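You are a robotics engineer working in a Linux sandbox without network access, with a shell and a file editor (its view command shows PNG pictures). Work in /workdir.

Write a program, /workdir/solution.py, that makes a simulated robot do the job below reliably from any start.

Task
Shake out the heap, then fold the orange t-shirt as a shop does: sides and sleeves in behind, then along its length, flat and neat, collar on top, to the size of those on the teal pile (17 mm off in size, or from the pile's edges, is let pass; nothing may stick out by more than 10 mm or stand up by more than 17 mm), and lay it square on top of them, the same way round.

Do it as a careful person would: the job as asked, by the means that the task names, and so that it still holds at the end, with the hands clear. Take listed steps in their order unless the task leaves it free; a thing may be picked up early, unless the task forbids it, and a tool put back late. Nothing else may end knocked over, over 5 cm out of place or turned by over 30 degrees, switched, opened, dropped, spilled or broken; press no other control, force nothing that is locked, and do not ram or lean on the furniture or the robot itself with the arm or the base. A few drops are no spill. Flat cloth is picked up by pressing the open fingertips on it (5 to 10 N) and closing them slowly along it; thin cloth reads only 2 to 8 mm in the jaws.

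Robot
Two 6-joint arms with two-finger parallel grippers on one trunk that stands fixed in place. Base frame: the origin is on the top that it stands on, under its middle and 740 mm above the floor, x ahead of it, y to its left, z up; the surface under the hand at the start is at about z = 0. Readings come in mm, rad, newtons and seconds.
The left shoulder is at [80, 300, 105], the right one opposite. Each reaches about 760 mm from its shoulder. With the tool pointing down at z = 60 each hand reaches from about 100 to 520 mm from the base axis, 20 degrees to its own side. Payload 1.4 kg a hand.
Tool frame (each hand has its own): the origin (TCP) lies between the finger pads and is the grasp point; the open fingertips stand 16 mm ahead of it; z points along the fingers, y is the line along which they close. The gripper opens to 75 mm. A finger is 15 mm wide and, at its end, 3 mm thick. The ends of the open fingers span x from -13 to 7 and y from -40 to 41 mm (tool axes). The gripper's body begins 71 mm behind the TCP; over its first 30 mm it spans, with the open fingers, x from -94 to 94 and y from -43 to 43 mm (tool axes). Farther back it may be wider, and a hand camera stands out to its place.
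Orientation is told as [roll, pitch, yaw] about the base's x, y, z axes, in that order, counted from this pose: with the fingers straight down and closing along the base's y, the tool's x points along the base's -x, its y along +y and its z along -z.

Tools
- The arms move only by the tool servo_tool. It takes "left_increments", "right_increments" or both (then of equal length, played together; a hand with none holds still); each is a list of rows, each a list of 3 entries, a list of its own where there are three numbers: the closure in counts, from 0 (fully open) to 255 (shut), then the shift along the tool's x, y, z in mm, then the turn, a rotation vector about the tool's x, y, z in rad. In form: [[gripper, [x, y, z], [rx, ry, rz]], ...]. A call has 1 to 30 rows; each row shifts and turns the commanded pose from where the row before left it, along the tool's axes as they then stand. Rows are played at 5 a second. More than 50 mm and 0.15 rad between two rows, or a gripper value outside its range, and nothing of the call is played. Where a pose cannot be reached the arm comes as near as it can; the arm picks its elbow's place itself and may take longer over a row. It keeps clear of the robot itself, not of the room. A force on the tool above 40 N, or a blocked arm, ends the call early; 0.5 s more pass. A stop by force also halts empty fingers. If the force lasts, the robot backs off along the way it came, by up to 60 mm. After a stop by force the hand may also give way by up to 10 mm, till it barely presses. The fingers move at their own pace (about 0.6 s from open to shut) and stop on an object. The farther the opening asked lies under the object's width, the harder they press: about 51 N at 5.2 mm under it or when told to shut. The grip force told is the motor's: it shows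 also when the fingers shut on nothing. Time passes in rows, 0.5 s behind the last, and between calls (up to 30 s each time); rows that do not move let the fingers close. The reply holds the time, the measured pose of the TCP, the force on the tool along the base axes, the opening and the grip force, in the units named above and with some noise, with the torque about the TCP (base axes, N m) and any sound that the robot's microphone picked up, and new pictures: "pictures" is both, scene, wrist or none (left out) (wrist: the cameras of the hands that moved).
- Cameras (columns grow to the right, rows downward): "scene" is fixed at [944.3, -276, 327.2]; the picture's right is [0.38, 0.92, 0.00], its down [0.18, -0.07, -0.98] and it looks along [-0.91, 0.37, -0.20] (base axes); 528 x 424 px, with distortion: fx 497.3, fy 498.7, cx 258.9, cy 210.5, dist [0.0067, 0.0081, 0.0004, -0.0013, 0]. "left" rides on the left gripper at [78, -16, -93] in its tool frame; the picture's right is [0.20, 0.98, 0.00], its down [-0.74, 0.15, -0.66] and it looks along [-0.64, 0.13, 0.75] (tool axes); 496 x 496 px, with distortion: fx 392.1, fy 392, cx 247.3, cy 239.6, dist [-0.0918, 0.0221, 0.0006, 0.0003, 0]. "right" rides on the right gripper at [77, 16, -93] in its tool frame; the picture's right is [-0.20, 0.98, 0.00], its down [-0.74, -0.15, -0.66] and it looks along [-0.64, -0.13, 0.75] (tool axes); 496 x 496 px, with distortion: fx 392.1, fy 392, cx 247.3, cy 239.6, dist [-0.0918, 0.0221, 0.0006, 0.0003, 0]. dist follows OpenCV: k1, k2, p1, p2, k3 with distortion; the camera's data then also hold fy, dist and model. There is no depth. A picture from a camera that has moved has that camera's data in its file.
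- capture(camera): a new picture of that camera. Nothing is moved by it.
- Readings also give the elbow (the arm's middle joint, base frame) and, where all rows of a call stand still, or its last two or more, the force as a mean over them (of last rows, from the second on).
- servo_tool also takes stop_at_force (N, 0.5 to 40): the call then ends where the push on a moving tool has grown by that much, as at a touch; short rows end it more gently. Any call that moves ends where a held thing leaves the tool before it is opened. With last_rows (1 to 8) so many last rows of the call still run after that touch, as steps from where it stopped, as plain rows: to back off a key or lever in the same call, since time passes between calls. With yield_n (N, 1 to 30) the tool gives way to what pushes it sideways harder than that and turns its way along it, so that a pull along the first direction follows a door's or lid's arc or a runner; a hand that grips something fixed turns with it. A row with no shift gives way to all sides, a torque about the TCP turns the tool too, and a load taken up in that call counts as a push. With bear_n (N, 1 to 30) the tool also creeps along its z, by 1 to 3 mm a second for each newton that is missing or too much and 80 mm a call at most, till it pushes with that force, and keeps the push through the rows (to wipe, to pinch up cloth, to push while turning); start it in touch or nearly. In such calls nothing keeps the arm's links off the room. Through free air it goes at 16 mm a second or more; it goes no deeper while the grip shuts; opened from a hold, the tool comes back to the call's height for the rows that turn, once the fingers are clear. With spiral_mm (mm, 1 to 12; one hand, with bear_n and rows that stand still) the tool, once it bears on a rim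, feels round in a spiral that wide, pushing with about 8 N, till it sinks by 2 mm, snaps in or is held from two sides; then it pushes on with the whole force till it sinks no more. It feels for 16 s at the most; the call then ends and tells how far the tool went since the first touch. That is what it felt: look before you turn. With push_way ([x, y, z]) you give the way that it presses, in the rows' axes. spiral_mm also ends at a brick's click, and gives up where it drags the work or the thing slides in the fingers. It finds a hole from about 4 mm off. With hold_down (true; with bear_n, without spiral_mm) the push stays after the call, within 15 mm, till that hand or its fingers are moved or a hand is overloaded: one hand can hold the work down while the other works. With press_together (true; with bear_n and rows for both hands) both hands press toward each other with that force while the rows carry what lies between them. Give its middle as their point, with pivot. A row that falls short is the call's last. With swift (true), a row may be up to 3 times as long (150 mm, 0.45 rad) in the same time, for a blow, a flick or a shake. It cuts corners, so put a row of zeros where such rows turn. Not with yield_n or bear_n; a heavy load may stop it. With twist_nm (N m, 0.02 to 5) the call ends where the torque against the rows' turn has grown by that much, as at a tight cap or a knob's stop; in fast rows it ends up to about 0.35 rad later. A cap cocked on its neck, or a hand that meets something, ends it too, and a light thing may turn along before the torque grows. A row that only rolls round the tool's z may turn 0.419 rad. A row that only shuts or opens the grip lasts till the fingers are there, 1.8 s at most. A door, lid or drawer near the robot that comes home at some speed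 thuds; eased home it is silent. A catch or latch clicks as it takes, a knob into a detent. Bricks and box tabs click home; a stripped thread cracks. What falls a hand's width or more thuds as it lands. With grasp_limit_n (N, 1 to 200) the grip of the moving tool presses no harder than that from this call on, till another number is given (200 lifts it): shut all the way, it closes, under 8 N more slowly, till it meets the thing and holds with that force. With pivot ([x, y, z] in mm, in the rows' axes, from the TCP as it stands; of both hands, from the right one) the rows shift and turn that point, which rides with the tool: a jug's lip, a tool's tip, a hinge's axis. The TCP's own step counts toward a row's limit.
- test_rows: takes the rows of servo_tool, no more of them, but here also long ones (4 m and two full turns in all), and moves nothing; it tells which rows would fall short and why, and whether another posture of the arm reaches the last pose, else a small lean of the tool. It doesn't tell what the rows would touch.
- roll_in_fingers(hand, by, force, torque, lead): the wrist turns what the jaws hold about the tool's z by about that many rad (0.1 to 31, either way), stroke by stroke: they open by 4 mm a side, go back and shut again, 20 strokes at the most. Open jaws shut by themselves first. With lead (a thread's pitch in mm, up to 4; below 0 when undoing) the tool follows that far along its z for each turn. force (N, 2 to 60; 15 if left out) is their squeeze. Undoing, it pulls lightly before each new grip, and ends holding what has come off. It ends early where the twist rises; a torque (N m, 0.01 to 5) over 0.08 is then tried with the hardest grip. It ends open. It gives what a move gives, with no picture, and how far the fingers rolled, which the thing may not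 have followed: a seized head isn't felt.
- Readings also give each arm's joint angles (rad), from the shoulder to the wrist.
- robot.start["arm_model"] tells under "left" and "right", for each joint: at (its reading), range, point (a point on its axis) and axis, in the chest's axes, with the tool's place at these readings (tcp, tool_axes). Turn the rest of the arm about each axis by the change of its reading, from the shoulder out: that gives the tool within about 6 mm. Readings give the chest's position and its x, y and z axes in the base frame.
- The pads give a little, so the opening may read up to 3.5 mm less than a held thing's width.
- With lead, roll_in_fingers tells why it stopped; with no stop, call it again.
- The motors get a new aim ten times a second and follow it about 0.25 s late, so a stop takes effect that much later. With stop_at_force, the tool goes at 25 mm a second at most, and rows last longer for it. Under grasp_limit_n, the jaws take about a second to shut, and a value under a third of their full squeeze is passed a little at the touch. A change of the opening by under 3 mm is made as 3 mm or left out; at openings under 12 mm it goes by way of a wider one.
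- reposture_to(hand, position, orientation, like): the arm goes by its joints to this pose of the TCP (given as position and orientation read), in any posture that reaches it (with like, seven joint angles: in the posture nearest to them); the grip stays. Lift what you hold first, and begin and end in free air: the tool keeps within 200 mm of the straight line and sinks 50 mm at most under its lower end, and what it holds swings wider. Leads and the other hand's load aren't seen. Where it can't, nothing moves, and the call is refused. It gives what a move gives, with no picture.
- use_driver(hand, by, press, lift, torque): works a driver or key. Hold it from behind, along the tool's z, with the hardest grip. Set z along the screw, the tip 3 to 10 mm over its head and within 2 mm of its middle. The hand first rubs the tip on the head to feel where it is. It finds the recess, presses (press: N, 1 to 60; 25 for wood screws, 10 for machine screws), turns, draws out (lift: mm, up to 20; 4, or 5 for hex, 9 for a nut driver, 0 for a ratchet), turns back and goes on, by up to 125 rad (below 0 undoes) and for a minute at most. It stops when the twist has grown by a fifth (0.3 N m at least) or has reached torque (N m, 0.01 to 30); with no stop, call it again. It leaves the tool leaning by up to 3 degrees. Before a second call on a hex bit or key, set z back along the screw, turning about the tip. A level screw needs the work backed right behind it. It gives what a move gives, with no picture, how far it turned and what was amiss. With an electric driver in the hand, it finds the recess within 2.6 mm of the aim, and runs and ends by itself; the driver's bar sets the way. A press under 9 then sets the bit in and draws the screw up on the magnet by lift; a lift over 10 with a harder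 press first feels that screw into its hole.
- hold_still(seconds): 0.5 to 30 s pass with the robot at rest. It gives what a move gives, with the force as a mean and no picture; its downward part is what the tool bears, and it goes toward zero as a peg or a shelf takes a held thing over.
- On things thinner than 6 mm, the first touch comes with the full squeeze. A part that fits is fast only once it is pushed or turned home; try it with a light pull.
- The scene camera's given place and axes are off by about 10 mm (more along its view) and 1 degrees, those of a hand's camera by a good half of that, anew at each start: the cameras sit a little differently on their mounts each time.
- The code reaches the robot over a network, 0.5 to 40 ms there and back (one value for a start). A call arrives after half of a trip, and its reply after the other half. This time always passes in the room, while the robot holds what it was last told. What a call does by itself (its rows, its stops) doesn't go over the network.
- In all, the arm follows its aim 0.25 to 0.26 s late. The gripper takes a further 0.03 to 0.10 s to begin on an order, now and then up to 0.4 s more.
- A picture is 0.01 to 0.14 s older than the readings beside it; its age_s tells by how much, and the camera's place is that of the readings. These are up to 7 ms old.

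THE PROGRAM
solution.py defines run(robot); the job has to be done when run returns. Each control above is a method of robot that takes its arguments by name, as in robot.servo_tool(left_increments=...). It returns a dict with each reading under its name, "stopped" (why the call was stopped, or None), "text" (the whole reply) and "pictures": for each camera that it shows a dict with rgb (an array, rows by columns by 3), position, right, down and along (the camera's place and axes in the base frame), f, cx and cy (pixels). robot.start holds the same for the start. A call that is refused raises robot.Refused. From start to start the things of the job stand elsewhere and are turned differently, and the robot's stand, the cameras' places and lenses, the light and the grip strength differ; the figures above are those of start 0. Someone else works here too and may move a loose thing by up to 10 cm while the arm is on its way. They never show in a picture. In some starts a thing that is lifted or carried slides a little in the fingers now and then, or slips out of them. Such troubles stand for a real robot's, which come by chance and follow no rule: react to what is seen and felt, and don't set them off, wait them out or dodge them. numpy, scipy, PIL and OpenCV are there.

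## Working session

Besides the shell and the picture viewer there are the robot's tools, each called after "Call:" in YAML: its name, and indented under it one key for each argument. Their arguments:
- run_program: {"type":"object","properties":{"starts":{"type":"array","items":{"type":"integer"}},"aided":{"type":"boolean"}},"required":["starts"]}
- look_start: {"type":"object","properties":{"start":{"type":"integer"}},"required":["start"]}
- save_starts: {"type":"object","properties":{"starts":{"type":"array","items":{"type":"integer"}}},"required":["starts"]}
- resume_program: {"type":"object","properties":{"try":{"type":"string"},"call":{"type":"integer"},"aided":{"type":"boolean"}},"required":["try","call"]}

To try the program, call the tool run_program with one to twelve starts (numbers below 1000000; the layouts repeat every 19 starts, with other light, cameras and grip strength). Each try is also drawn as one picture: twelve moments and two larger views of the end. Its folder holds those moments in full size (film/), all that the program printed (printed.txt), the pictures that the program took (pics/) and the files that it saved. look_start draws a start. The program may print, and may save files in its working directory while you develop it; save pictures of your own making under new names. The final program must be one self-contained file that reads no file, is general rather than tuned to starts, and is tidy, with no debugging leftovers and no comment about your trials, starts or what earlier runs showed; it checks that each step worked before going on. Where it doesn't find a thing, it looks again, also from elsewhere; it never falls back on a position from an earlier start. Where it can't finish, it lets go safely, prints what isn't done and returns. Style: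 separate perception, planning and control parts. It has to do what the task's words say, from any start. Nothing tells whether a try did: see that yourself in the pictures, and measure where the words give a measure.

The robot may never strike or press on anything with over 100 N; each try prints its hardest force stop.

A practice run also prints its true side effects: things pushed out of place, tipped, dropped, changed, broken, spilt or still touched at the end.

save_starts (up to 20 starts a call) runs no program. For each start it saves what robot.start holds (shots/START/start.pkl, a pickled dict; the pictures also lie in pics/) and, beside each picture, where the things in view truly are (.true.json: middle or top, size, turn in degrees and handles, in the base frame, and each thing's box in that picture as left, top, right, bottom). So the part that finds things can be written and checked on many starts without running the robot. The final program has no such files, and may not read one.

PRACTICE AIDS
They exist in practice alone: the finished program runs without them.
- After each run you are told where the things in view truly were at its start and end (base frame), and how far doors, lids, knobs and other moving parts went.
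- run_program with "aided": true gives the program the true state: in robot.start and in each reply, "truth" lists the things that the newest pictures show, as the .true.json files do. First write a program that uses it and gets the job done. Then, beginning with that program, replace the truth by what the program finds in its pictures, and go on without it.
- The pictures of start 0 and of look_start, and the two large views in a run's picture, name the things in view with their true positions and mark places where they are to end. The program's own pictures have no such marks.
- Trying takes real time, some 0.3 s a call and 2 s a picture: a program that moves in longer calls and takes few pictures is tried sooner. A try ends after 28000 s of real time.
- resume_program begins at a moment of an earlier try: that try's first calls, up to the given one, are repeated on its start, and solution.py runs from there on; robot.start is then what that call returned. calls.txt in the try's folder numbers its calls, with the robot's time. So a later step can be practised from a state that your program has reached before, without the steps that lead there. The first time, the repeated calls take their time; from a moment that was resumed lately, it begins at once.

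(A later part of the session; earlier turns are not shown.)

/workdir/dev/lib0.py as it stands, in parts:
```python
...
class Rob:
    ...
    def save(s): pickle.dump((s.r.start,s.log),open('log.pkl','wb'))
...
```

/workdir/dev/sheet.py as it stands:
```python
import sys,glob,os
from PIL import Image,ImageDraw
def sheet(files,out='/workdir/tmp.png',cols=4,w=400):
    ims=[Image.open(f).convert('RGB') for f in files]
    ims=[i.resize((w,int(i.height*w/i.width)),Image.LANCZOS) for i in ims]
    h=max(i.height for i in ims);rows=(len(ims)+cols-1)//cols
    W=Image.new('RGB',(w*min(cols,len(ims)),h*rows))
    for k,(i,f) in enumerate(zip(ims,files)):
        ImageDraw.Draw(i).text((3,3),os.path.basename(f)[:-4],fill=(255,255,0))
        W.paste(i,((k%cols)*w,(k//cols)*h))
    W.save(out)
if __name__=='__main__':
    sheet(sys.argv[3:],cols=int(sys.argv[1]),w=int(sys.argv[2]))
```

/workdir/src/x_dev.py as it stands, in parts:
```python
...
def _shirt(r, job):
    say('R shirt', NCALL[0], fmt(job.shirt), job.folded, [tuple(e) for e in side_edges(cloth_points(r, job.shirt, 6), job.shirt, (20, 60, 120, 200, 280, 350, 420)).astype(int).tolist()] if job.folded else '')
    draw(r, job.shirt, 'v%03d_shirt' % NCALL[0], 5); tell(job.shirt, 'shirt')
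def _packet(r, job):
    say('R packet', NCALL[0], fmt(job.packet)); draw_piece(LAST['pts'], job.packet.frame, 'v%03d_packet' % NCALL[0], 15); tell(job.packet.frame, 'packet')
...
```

Call:
run_program:
  starts: [6,14,16,19]
  aided: true

```text
start 6: the program ran to its end; ended at 391 s after 145 calls; force stops 0; side effects: none; picture: runs/032_start6/film.png
truly, at the start (base frame, mm): orange t-shirt middle [297.0, -73.0, 2.0], its own corners (two of the hem, then the upper outer ends) [[528.0, 94.0, 2.0], [529.0, -239.0, 2.0], [183.0, -326.0, 3.0], [181.0, 179.0, 3.0]], the middle of its top edge [94.0, -74.0, 2.0], 100% lying open; folded teal t-shirt middle [396.0, 424.0, 31.0], turned 89.0 degrees; folded teal t-shirt middle [386.0, 422.0, 10.0], turned 87.0 degrees
truly, at the end (base frame, mm): orange t-shirt middle [397.0, 409.0, 55.0], its own corners (two of the hem, then the upper outer ends) [[323.0, 357.0, 47.0], [344.0, 500.0, 49.0], [376.0, 461.0, 56.0], [380.0, 357.0, 54.0]], the middle of its top edge [280.0, 412.0, 42.0], 28% lying open; folded teal t-shirt middle [397.0, 426.0, 31.0], turned 90.0 degrees; folded teal t-shirt middle [387.0, 423.0, 10.0], turned 87.0 degrees
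The shirt lies on the pile, 231 by 204 mm; its edges are at most 22 mm off the pile's.
TROUBLE Trouble('the shirt does not lie square')

start 14: the program ran to its end; ended at 553 s after 189 calls; force stops 2, the hardest at 40 N; side effects: none; picture: runs/032_start14/film.png
truly, at the start (base frame, mm): orange t-shirt middle [334.0, -156.0, 2.0], its own corners (two of the hem, then the upper outer ends) [[558.0, 21.0, 2.0], [573.0, -312.0, 2.0], [231.0, -414.0, 3.0], [208.0, 91.0, 3.0]], the middle of its top edge [131.0, -165.0, 2.0], 100% lying open; folded teal t-shirt middle [386.0, 287.0, 31.0], turned 98.0 degrees; folded teal t-shirt middle [375.0, 277.0, 10.0], turned 95.0 degrees
truly, at the end (base frame, mm): orange t-shirt middle [389.0, 286.0, 56.0], its own corners (two of the hem, then the upper outer ends) [[318.0, 212.0, 48.0], [324.0, 357.0, 46.0], [382.0, 285.0, 51.0], [375.0, 196.0, 56.0]], the middle of its top edge [281.0, 272.0, 43.0], 27% lying open; folded teal t-shirt middle [386.0, 287.0, 31.0], turned 98.0 degrees; folded teal t-shirt middle [375.0, 277.0, 10.0], turned 95.0 degrees
The shirt lies on the pile, 216 by 212 mm; its edges are at most 19 mm off the pile's.
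TROUBLE Trouble('the shirt does not lie square')

start 16: the program ran to its end; ended at 385 s after 103 calls; force stops 0; side effects: none; picture: runs/032_start16/film.png
truly, at the start (base frame, mm): orange t-shirt middle [463.0, -340.0, 2.0], its own corners (two of the hem, then the upper outer ends) [[446.0, -55.0, 2.0], [727.0, -233.0, 2.0], [614.0, -572.0, 3.0], [188.0, -301.0, 3.0]], the middle of its top edge [354.0, -511.0, 2.0], 100% lying open; folded teal t-shirt middle [219.0, 76.0, 31.0], turned 150.0 degrees; folded teal t-shirt middle [221.0, 60.0, 10.0], turned 147.0 degrees
truly, at the end (base frame, mm): orange t-shirt middle [227.0, 77.0, 55.0], its own corners (two of the hem, then the upper outer ends) [[257.0, -18.0, 48.0], [159.0, 7.0, 47.0], [159.0, 135.0, 44.0], [257.0, 53.0, 60.0]], the middle of its top edge [176.0, -21.0, 55.0], 28% lying open; folded teal t-shirt middle [219.0, 76.0, 31.0], turned 150.0 degrees; folded teal t-shirt middle [221.0, 60.0, 10.0], turned 147.0 degrees
The shirt lies on the pile, 212 by 236 mm; its edges are at most 32 mm off the pile's.
TROUBLE Trouble('the shirt does not lie square')

start 19: the program ran to its end; ended at 400 s after 147 calls; force stops 0; side effects: none; picture: runs/032_start19/film.png
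truly, at the start (base frame, mm): orange t-shirt middle [287.0, 12.0, 2.0], its own corners (two of the hem, then the upper outer ends) [[547.0, 129.0, 2.0], [481.0, -197.0, 2.0], [124.0, -212.0, 3.0], [225.0, 282.0, 3.0]], the middle of its top edge [88.0, 53.0, 2.0], 100% lying open; folded teal t-shirt middle [335.0, 462.0, 31.0], turned 76.0 degrees; folded teal t-shirt middle [326.0, 462.0, 10.0], turned 74.0 degrees
truly, at the end (base frame, mm): orange t-shirt middle [344.0, 463.0, 56.0], its own corners (two of the hem, then the upper outer ends) [[260.0, 414.0, 47.0], [302.0, 555.0, 51.0], [329.0, 474.0, 47.0], [291.0, 382.0, 56.0]], the middle of its top edge [237.0, 497.0, 43.0], 27% lying open; folded teal t-shirt middle [335.0, 462.0, 31.0], turned 76.0 degrees; folded teal t-shirt middle [326.0, 462.0, 10.0], turned 74.0 degrees
The shirt lies on the pile, 231 by 194 mm; its edges are at most 15 mm off the pile's.
```

```bash
cd /workdir && cat > dev/r.sh <<'E'
#!/bin/bash
# usage: dev/r.sh RUN [pattern to drop]
for d in /workdir/runs/$1_start*; do echo "=== $d"; grep ^R $d/log.txt | grep -vE "== step|${2:-zzzz}" | sed 's/np.float64//g; s/^R //' | cut -c1-260; done; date
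E
chmod +x dev/r.sh; dev/r.sh 032
```

```text
=== /workdir/runs/032_start14
pile 5 (384,288,0.14) 221x183 [([2.0, -1.0], 0.2), ([-10.0, -9.0], -2.8)]
shirt 10 (133,-167,0.05) [] 
  shirt own [[433, 168, 2], [433, -165, 2], [87, -251, 3], [87, 254, 3]] neck [-2.  2.] top 8.0 open 1.0
slide 10 (350,-157,0.05) -> (310,-17,0.05) {'left': ([177.0, 126.0], (1.6)), 'right': ([-142.0, 126.0], (1.6))}
  plan ['slide', 'slide_to'] 7 ['right']
FAIL 14 move<slide<slide_to stopped in row 1 (left hand): the arm was blocked; the commanded pose is now the measured one []
shirt 26 (134,-167,0.04) [] 
  shirt own [[432, 168, 2], [432, -165, 2], [86, -251, 2], [85, 254, 2]] neck [-3.  2.] top 8.0 open 1.0
slide 26 (351,-157,0.04) -> (311,-17,0.04) {'left': ([177.0, 126.0], (1.6)), 'right': ([-142.0, 126.0], (1.6))}
  plan ['slide', 'slide_to'] 7 ['right']
FAIL 30 move<slide<slide_to stopped in row 2 (left hand): the force on the tool passed its limit at 40 N (the readings are from after the stop); the commanded pose is now the measured one ["left hand out of reach, approached as far as the arm can: row 1 (row 1
shirt 42 (138,-163,0.02) [] 
  shirt own [[432, 166, 2], [432, -162, 2], [86, -251, 2], [85, 252, 2]] neck [-3.  2.] top 7.0 open 1.0
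slide 42 (355,-158,0.02) -> (315,-59,-0.08) {'left': ([177.0, 126.0], (1.6)), 'right': ([-142.0, 126.0], (1.6))}
  plan ['slide', 'slide_to'] 8 ['right']
FAIL 45 move<slide<slide_to stopped in row 1 (left hand): the arm was blocked; the commanded pose is now the measured one []
FAIL 46 move<slide<slide_to stopped in row 8 (left hand): the force on the tool passed its limit at 40 N (the readings are from after the stop); the commanded pose is now the measured one []
shirt 59 (117,-97,-0.12) [] 
  shirt own [[429, 164, 2], [432, -165, 2], [88, -251, 2], [84, 249, 2]] neck [1. 2.] top 9.0 open 1.0
slide 59 (332,-125,-0.12) -> (332,-124,-0.02) {'left': ([-142.0, 126.0], (0.0)), 'right': ([177.0, -126.0], (0.0))}
  plan ['slide', 'slide_to'] 0 ['right']
shirt 70 (116,-110,-0.07) [] 
  shirt own [[430, 167, 2], [432, -165, 2], [85, -250, 2], [85, 250, 2]] neck [0. 2.] top 9.0 open 1.0
  plan ['fold_side', 'run'] 13 ['right']
  sleeve [-1.  2.] 0.0 0.94
  pinch 75 [74.9, 4.3]
  plan ['fold_side', 'run'] 8 []
  sleeve [-2.  0.] 0.0 0.94
  pinch 92 [74.9, 2.6]
shirt 107 (110,-113,-0.08) [-1, 1] [(-91, 94), (-90, 96), (-92, 94), (-92, 92), (-92, 92), (-92, 92), (-87, 90)]
  shirt own [[424, 67, 6], [415, -73, 8], [87, 39, 15], [85, -49, 16]] neck [4. 8.] top 25.0 open 0.54
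strip (322,-128,-0.09) 437x186
slide 107 (322,-128,-0.09) -> (322,-103,-0.39) {'left': ([-143.0, 0.0], (1.6)), 'right': ([179.0, 0.0], (1.6))}
  plan ['slide', 'slide_to'] 13 ['left']
shirt 116 (122,-33,-0.34) [-1, 1] [(-90, 96), (-90, 96), (-90, 94), (-92, 92), (-94, 91), (-92, 91), (-86, 89)]
  shirt own [[426, 64, 6], [415, -75, 8], [88, 37, 15], [86, -50, 16]] neck [3. 6.] top 24.0 open 0.54
strip (323,-103,-0.35) 435x186
slide 116 (323,-103,-0.35) -> (348,-103,-0.35) {'left': ([-142.0, 0.0], (1.6)), 'right': ([178.0, 0.0], (1.6))}
  plan ['slide', 'slide_to'] 1 []
shirt 125 (135,-27,-0.35) [-1, 1] [(-88, 94), (-88, 96), (-90, 94), (-94, 92), (-94, 92), (-92, 92), (-86, 90)]
  shirt own [[426, 65, 6], [417, -73, 9], [92, 38, 15], [87, -49, 14]] neck [7. 7.] top 24.0 open 0.54
strip (337,-100,-0.37) 433x184
  plan ['fold_in_half', 'run'] 27 []
  nip 130 True [2.6, 3.0]
FAIL 133 move<slip_out<fold_in_half stopped in row 11 (left hand): the arm was blocked; the commanded pose is now the measured one []
packet 138 (447,-153,2.83) 221x188
  packet own [[-83, -58, 6], [-62, 76, 8], [1, 5, 5], [-19, -99, 8]] neck [-101.  -12.] top 41.0 open 0.28
slide 138 (447,-153,2.83) -> (447,-123,-0.11) {'right': ([0.0, 0.0], (0.5))}
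  plan ['slide', 'slide_to'] 1 []
packet 149 (440,-124,0.28) 216x182
  packet own [[-85, -55, 6], [-68, 78, 8], [2, 8, 5], [-22, -94, 10]] neck [-104.   -7.] top 43.0 open 0.28
slide 149 (440,-124,0.28) -> (440,-124,-0.01) {'right': ([0.0, 0.0], (0.0))}
  plan ['slide', 'slide_to'] 0 []
packet 159 (441,-120,0.05) 218x184
  packet own [[-86, -54, 6], [-69, 78, 8], [1, 8, 5], [-25, -94, 9]] neck [-104.   -6.] top 42.0 open 0.28
pile 163 (384,288,0.13) 220x183 [([1.0, -1.0], 0.4), ([-11.0, -10.0], -2.6)]
packet 168 (439,-117,0.05) 218x182
  packet own [[-84, -56, 6], [-67, 76, 8], [2, 5, 5], [-24, -97, 9]] neck [-103.   -8.] top 42.0 open 0.28
  plan ['lay_on_pile', 'run'] 24 []
  scoop 173 True [6.6, 6.9] {'left': (0.20000000000000007), 'right': (1.1102230246251565e-16)}
FINAL box u -114.5 101.5 v -100.5 111.0 rect [-8.  6.] [204. 219.] -2.9 sides [(-90, 99), (-93, 111), (-87, 108), (-87, 105), (-85, 100), (-100, 96)] ends [(-104, 95), (-105, 101), (-104, 101)]
  final own [[-76, -66, 48], [-51, 76, 46], [-3, -3, 51], [-21, -90, 56]] neck [-105.   -2.] top 81.0 open 0.27
TROUBLE Trouble('the shirt does not lie square') 
=== /workdir/runs/032_start16
pile 5 (220,75,1.04) 216x179 [([1.0, 1.0], 0.1), ([-12.0, -8.0], -2.9)]
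shirt 9 (354,-512,1.01) [] 
  shirt own [[435, 167, 2], [435, -165, 2], [88, -251, 3], [89, 253, 3]] neck [1. 1.] top 8.0 open 1.0
  plan ['fold_side', 'run'] 23 ['right']
  sleeve [-2.  4.] 0.0 0.94
  pinch 14 [75.0, 4.5]
  plan ['fold_side', 'run'] 11 []
  sleeve [ 0. -1.] 0.04 0.89
  pinch 29 [75.0, 4.2]
shirt 41 (344,-501,0.97) [-1, 1] [(-90, 88), (-95, 88), (-85, 84), (-83, 84), (-81, 86), (-81, 86), (-79, 86)]
  shirt own [[419, 67, 6], [408, -66, 5], [63, 29, 5], [73, -34, 28]] neck [1. 5.] top 32.0 open 0.5
strip (462,-331,0.98) 435x188
slide 41 (462,-331,0.98) -> (337,-256,0.38) {'right': ([-89.0, 54.0], 0.0)}
  plan ['slide', 'slide_to'] 2 []
shirt 48 (146,-337,0.35) [-1, 1] [(-88, 90), (-94, 88), (-84, 86), (-84, 84), (-82, 84), (-83, 84), (-81, 82)]
  shirt own [[425, 63, 6], [412, -70, 5], [68, 30, 5], [78, -33, 28]] neck [6. 4.] top 32.0 open 0.5
strip (348,-264,0.36) 434x186
  plan ['fold_in_half', 'run'] 61 ['right']
  nip 53 True [3.6, 2.4]
packet 61 (464,-216,3.36) 229x199
  packet own [[-70, -68, 6], [-58, 65, 5], [-1, 81, 1], [14, -50, 14]] neck [-105.  -15.] top 53.0 open 0.29
slide 61 (464,-216,3.36) -> (464,-246,6.56) {'right': ([0.0, 0.0], (0.0))}
  plan ['slide', 'slide_to'] 1 ['right']
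packet 72 (462,-248,6.37) 234x206
  packet own [[-67, -66, 6], [-65, 61, 5], [-6, 83, 1], [15, -44, 14]] neck [-103.  -20.] top 51.0 open 0.29
pile 77 (220,74,1.04) 216x179 [([1.0, 1.0], 0.4), ([-12.0, -8.0], -2.6)]
packet 81 (462,-248,6.40) 232x203
  packet own [[-67, -65, 6], [-63, 62, 5], [-4, 83, 1], [14, -45, 14]] neck [-103.  -18.] top 51.0 open 0.29
  plan ['lay_on_pile', 'run'] 31 ['left']
  scoop 86 True [8.1, 6.6] {'left': (1.1102230246251565e-16), 'right': (0.4)}
FAIL 92 move<slip_out<lay_on_pile None ["left hand out of reach, approached as far as the arm can: row 8 (row 8: the arm would meet the robot's body; short by 7.0 mm and 0.035 rad)"]
FINAL box u -114.5 97.0 v -114.0 121.5 rect [-9.  4.] [212. 236.] 0.0 sides [(-97, 94), (-106, 118), (-105, 121), (-114, 120), (-94, 109), (-90, 73)] ends [(-105, 95), (-107, 97), (-96, 94)]
  final own [[-61, -79, 48], [-89, 18, 47], [22, 83, 44], [0, -43, 60]] neck [-104.  -11.] top 84.0 open 0.28
TROUBLE Trouble('the shirt does not lie square') 
=== /workdir/runs/032_start19
calibrated (89,52,-0.20) 0.32
pile 32 (337,463,-0.24) 214x180 [([-2.0, -1.0], -0.1), ([-10.0, -3.0], -2.1)]
shirt 37 (90,52,-0.20) [] 
  shirt own [[433, 166, 2], [433, -167, 2], [86, -252, 3], [87, 252, 3]] neck [-2.  0.] top 8.0 open 1.0
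  plan ['fold_side', 'run'] 8 ['left']
  sleeve [1. 1.] 0.0 0.94
  pinch 43 [4.5, 75.0]
  plan ['fold_side', 'run'] 7 []
  sleeve [-3. -7.] 0.0 0.94
  pinch 60 [4.5, 74.8]
shirt 75 (95,58,-0.23) [-1, 1] [(-88, 90), (-90, 92), (-88, 88), (-90, 86), (-90, 86), (-88, 88), (-82, 88)]
  shirt own [[414, 68, 6], [410, -72, 9], [82, 61, 7], [74, -58, 14]] neck [-2.  3.] top 29.0 open 0.52
strip (297,10,-0.24) 436x182
slide 75 (297,10,-0.24) -> (297,-15,-0.24) {'left': ([-142.0, 0.0], (1.6)), 'right': ([178.0, 0.0], (1.6))}
  plan ['slide', 'slide_to'] 2 []
shirt 83 (94,47,-0.24) [-1, 1] [(-90, 90), (-90, 90), (-87, 90), (-90, 84), (-89, 86), (-87, 86), (-81, 86)]
  shirt own [[416, 67, 6], [412, -72, 10], [83, 60, 7], [75, -59, 13]] neck [-1.  1.] top 25.0 open 0.53
strip (296,-5,-0.25) 438x184
  plan ['fold_in_half', 'run'] 30 []
  nip 88 True [2.9, 2.9]
packet 96 (421,-38,2.90) 228x181
  packet own [[-61, -70, 6], [-58, 69, 10], [0, 5, 5], [-20, -91, 13]] neck [-105.    4.] top 42.0 open 0.28
slide 96 (421,-38,2.90) -> (391,-38,5.64) {'right': ([0.0, 0.0], (0.5))}
  plan ['slide', 'slide_to'] 1 ['right']
packet 107 (396,-54,5.40) 228x176
  packet own [[-68, -71, 6], [-57, 69, 10], [-5, 5, 5], [-26, -94, 13]] neck [-98.   8.] top 42.0 open 0.27
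slide 107 (396,-54,5.40) -> (396,-54,5.69) {'right': ([0.0, 0.0], (2.6))}
  plan ['slide', 'slide_to'] 0 []
packet 117 (391,-59,5.56) 229x172
  packet own [[-69, -66, 6], [-56, 73, 10], [-4, 8, 5], [-26, -89, 13]] neck [-100.   13.] top 42.0 open 0.26
pile 121 (335,462,-0.24) 216x180 [([0.0, -0.0], -0.1), ([-8.0, -2.0], -2.1)]
packet 126 (390,-58,5.56) 229x173
  packet own [[-68, -66, 6], [-55, 73, 10], [-3, 8, 5], [-25, -89, 13]] neck [-99.  12.] top 42.0 open 0.26
  plan ['lay_on_pile', 'run'] 34 []
  scoop 131 True [7.4, 6.1] {'left': (0.8000000000000002), 'right': (1.1102230246251565e-16)}
FINAL box u -122.0 109.0 v -88.5 105.0 rect [-6.  5.] [195. 226.] -3.7 sides [(-87, 96), (-88, 97), (-87, 103), (-82, 102), (-82, 97), (-82, 93)] ends [(-111, 97), (-107, 106), (-114, 109)]
  final own [[-61, -65, 47], [-54, 82, 51], [-8, 10, 47], [-23, -88, 56]] neck [-103.   10.] top 76.0 open 0.27
=== /workdir/runs/032_start6
pile 5 (397,426,-0.03) 217x182 [([-1.0, -2.0], 0.6), ([-10.0, -4.0], -1.4)]
shirt 10 (95,-73,0.00) [] 
  shirt own [[433, 166, 2], [434, -167, 2], [88, -253, 3], [87, 252, 3]] neck [-1. -1.] top 9.0 open 1.0
slide 10 (312,-72,0.00) -> (312,-32,0.00) {'left': ([177.0, 126.0], (1.6)), 'right': ([-142.0, 126.0], (1.6))}
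  plan ['slide', 'slide_to'] 2 ['right']
shirt 22 (95,-36,-0.02) [] 
  shirt own [[425, 169, 2], [434, -164, 2], [87, -254, 2], [87, 251, 2]] neck [ 0. -1.] top 8.0 open 1.0
  plan ['fold_side', 'run'] 10 ['right']
  sleeve [-2. -2.] 0.0 0.95
  pinch 28 [75.0, 3.1]
  plan ['fold_side', 'run'] 6 []
  sleeve [-5. -5.] 0.04 0.94
  pinch 45 [75.0, 3.4]
shirt 59 (89,-33,-0.01) [-1, 1] [(-88, 92), (-88, 90), (-88, 88), (-85, 88), (-87, 88), (-87, 86), (-85, 84)]
  shirt own [[424, 60, 6], [416, -76, 9], [73, 25, 10], [87, -55, 17]] neck [ 5. -4.] top 24.0 open 0.51
strip (304,-35,-0.02) 437x180
  plan ['fold_in_half', 'run'] 19 []
  nip 64 True [3.4, 3.9]
packet 72 (432,-37,3.13) 224x184
  packet own [[-69, -60, 6], [-62, 74, 10], [-11, 53, 15], [-14, -51, 16]] neck [-103.    5.] top 46.0 open 0.27
slide 72 (432,-37,3.13) -> (402,-37,5.94) {'right': ([0.0, 0.0], (0.5))}
  plan ['slide', 'slide_to'] 1 ['right']
packet 83 (411,-39,5.77) 223x181
  packet own [[-71, -62, 6], [-59, 73, 8], [-11, 50, 14], [-11, -61, 18]] neck [-100.    5.] top 45.0 open 0.27
pile 87 (397,425,-0.02) 217x183 [([-1.0, -1.0], 0.2), ([-11.0, -4.0], -1.8)]
packet 92 (411,-38,5.77) 222x180
  packet own [[-70, -63, 6], [-58, 73, 8], [-10, 49, 14], [-10, -61, 18]] neck [-99.   5.] top 45.0 open 0.27
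  plan ['lay_on_pile', 'run'] 29 ['right']
  scoop 97 True [4.5, 6.7] {'left': (0.6000000000000002), 'right': (1.1102230246251565e-16)}
pile 103 (397,426,-0.02) 217x183 [([-1.0, -2.0], 0.1), ([-11.0, -4.0], -1.9)]
packet 108 (409,-38,5.78) 222x190
  packet own [[-66, -62, 6], [-52, 75, 11], [-10, 43, 14], [-8, -57, 16]] neck [-101.    3.] top 41.0 open 0.28
  plan ['lay_on_pile', 'run'] 29 ['right']
  scoop 113 True [4.8, 8.1] {'left': (0.6000000000000002), 'right': (1.1102230246251565e-16)}
pile 119 (397,425,-0.03) 217x183 [([-1.0, -1.0], 0.8), ([-11.0, -4.0], -1.2)]
packet 124 (401,-40,5.83) 224x198
  packet own [[-62, -62, 6], [-52, 79, 10], [-9, 46, 13], [-5, -59, 15]] neck [-103.    0.] top 40.0 open 0.29
  plan ['lay_on_pile', 'run'] 28 ['right']
  scoop 129 True [4.5, 6.7] {'left': (0.6000000000000002), 'right': (1.1102230246251565e-16)}
FINAL box u -129.5 101.5 v -114.0 90.0 rect [-15. -13.] [202. 231.] -1.5 sides [(-105, 84), (-111, 85), (-114, 85), (-112, 82), (-109, 79), (-105, 76)] ends [(-119, 94), (-117, 100), (-116, 101)]
  final own [[-72, -71, 47], [-55, 73, 49], [-22, 35, 56], [-15, -69, 54]] neck [-116.  -17.] top 78.0 open 0.28
TROUBLE Trouble('the shirt does not lie square') 
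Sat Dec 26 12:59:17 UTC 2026
```

```bash
cd /workdir && cat > dev/v.py <<'E'
import sys,glob
from PIL import Image,ImageDraw
# per run: last strip, first packet, last packet, final
runs=[d for a in sys.argv[1:] for d in sorted(glob.glob(f'/workdir/runs/{a}*'))]
H=330; W=Image.new('RGB',(4*340-60,H*len(runs)))
for r,d in enumerate(runs):
    sh=sorted(glob.glob(d+'/v*_shirt.png')); pk=sorted(glob.glob(d+'/v*_packet.png')); fi=sorted(glob.glob(d+'/v*_final.png'))
    x=0
    for k,f in enumerate([sh[-1:] ,pk[:1],pk[-1:],fi[-1:]]):
        w=280 if k==0 else 340
        if f:
            im=Image.open(f[0]).convert('RGB')
            im=im.crop((150,20,450,520)).resize((198,H),Image.LANCZOS) if k==0 else im.crop((20,35,320,325)).resize((340,H),Image.LANCZOS)
            ImageDraw.Draw(im).text((3,3),d.split('/')[-1]+' '+f[0].split('/')[-1][:4],fill=(255,255,0)); W.paste(im,(x,r*H))
        x+=200 if k==0 else 340
W=W.crop((0,0,1220,W.height))
if len(runs)>4:
    h=H*((len(runs)+1)//2); V=Image.new('RGB',(2440,h)); V.paste(W.crop((0,0,1220,h)),(0,0)); V.paste(W.crop((0,h,1220,2*h)),(1220,0)); W=V.resize((1952,int(h*.8)),Image.LANCZOS)
W.save('/workdir/tmp.png')
E
python3 dev/v.py 032
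```

```text
(no output)
```

View /workdir/tmp.png

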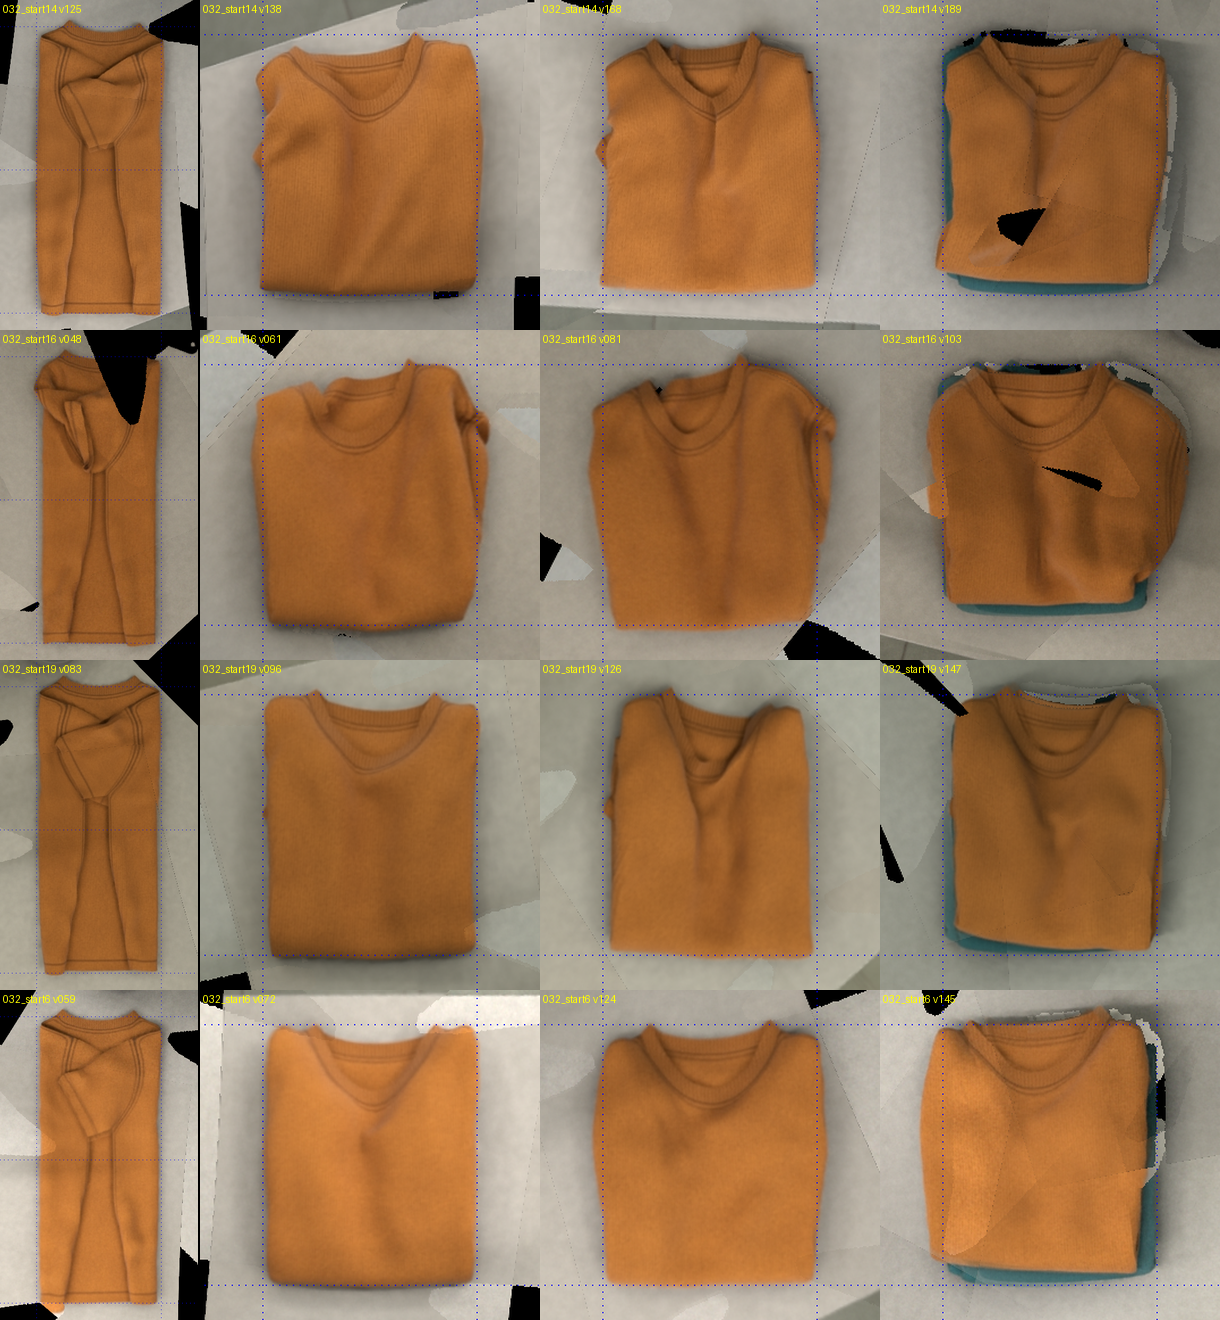

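```bash
cd /workdir && grep -E "scoop" runs/032_start6/log.txt | grep -v ^R | cut -c1-160 | head -8; P=runs/032_start6/pics; ls $P | grep scene.png | tr '\n' ' '; F=($(ls $P/*_scene.png | sed 's/_scene.png//')); n=${#F[@]}; python3 dev/sheet.py 6 330 $(for i in 10 9 8 7 6 5; do echo ${F[$((n-i))]}_left.png; done) $(for i in 10 9 8 7 6 5; do echo ${F[$((n-i))]}_scene.png; done) $(for i in 4 3 2 1; do echo ${F[$((n-i))]}_left.png; done) $(for i in 3 2; do echo ${F[$((n-i))]}_right.png; done)
```

```text
  [94] move<descend<scoop           t=258.2 real=616 l aim[439.2  55.3  36.6] off[3.3 0.3 5.2] z[  9 -94 -32] F[ 0.2 -0.3  0.2] w=54.6 
  [94] move<descend<scoop           t=258.2 real=616 r aim[ 359.4 -116.1   36.6] off[1.9 0.6 5.3] z[ 47  83 -32] F[0.5 0.1 0.8] w=53.8 
  [95] move<scoop<lay_on_pile       t=260.8 real=626 l aim[439.9  16.9  24.4] off[0.9 3.3 4. ] z[  9 -94 -33] F[-0.5  0.8  0.3] w=54.6 
  [95] move<scoop<lay_on_pile       t=260.8 real=626 r aim[372.3 -89.6  23. ] off[-0.9 -1.1  8.6] z[ 46  83 -33] F[-0.6 -1.9  1.1] w=53.8 
  [96] move<scoop<lay_on_pile       t=263.0 real=640 l aim[436.4  28.4  -9.5] off[ 7.3 -5.  17. ] z[ 20 -86 -46] F[ 1.2 -0.6  2.5] w=4.5 
  [96] move<scoop<lay_on_pile       t=263.0 real=640 r aim[ 362.3 -100.7  -11.6] off[10.5  8.9 23.7] z[ 33  83 -46] F[-1.5 -0.6  3.9] w=6.7 
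  [97] move<glide<scoop             t=264.6 real=652 l aim[439.1  28.6  23.1] off[ 2.7 -0.7  2.9] z[ 13 -92 -36] F[ 0.  -1.3  1. ] w=4.5 
  [97] move<glide<scoop             t=264.6 real=652 r aim[368.1 -98.7  23.1] off[-0.4  0.1  1.5] z[ 42  83 -37] F[ 0.7 -0.5  0.1] w=6.7 
000_scene.png 121_scene.png 122_scene.png 123_scene.png 124_scene.png 125_scene.png 138_scene.png 139_scene.png 140_scene.png 141_scene.png 142_scene.png 155_scene.png 156_scene.png 157_scene.png 158_scene.png 159_scene.png 160_scene.png 161_scene.png 162_scene.png 163_scene.png 164_scene.png 
```

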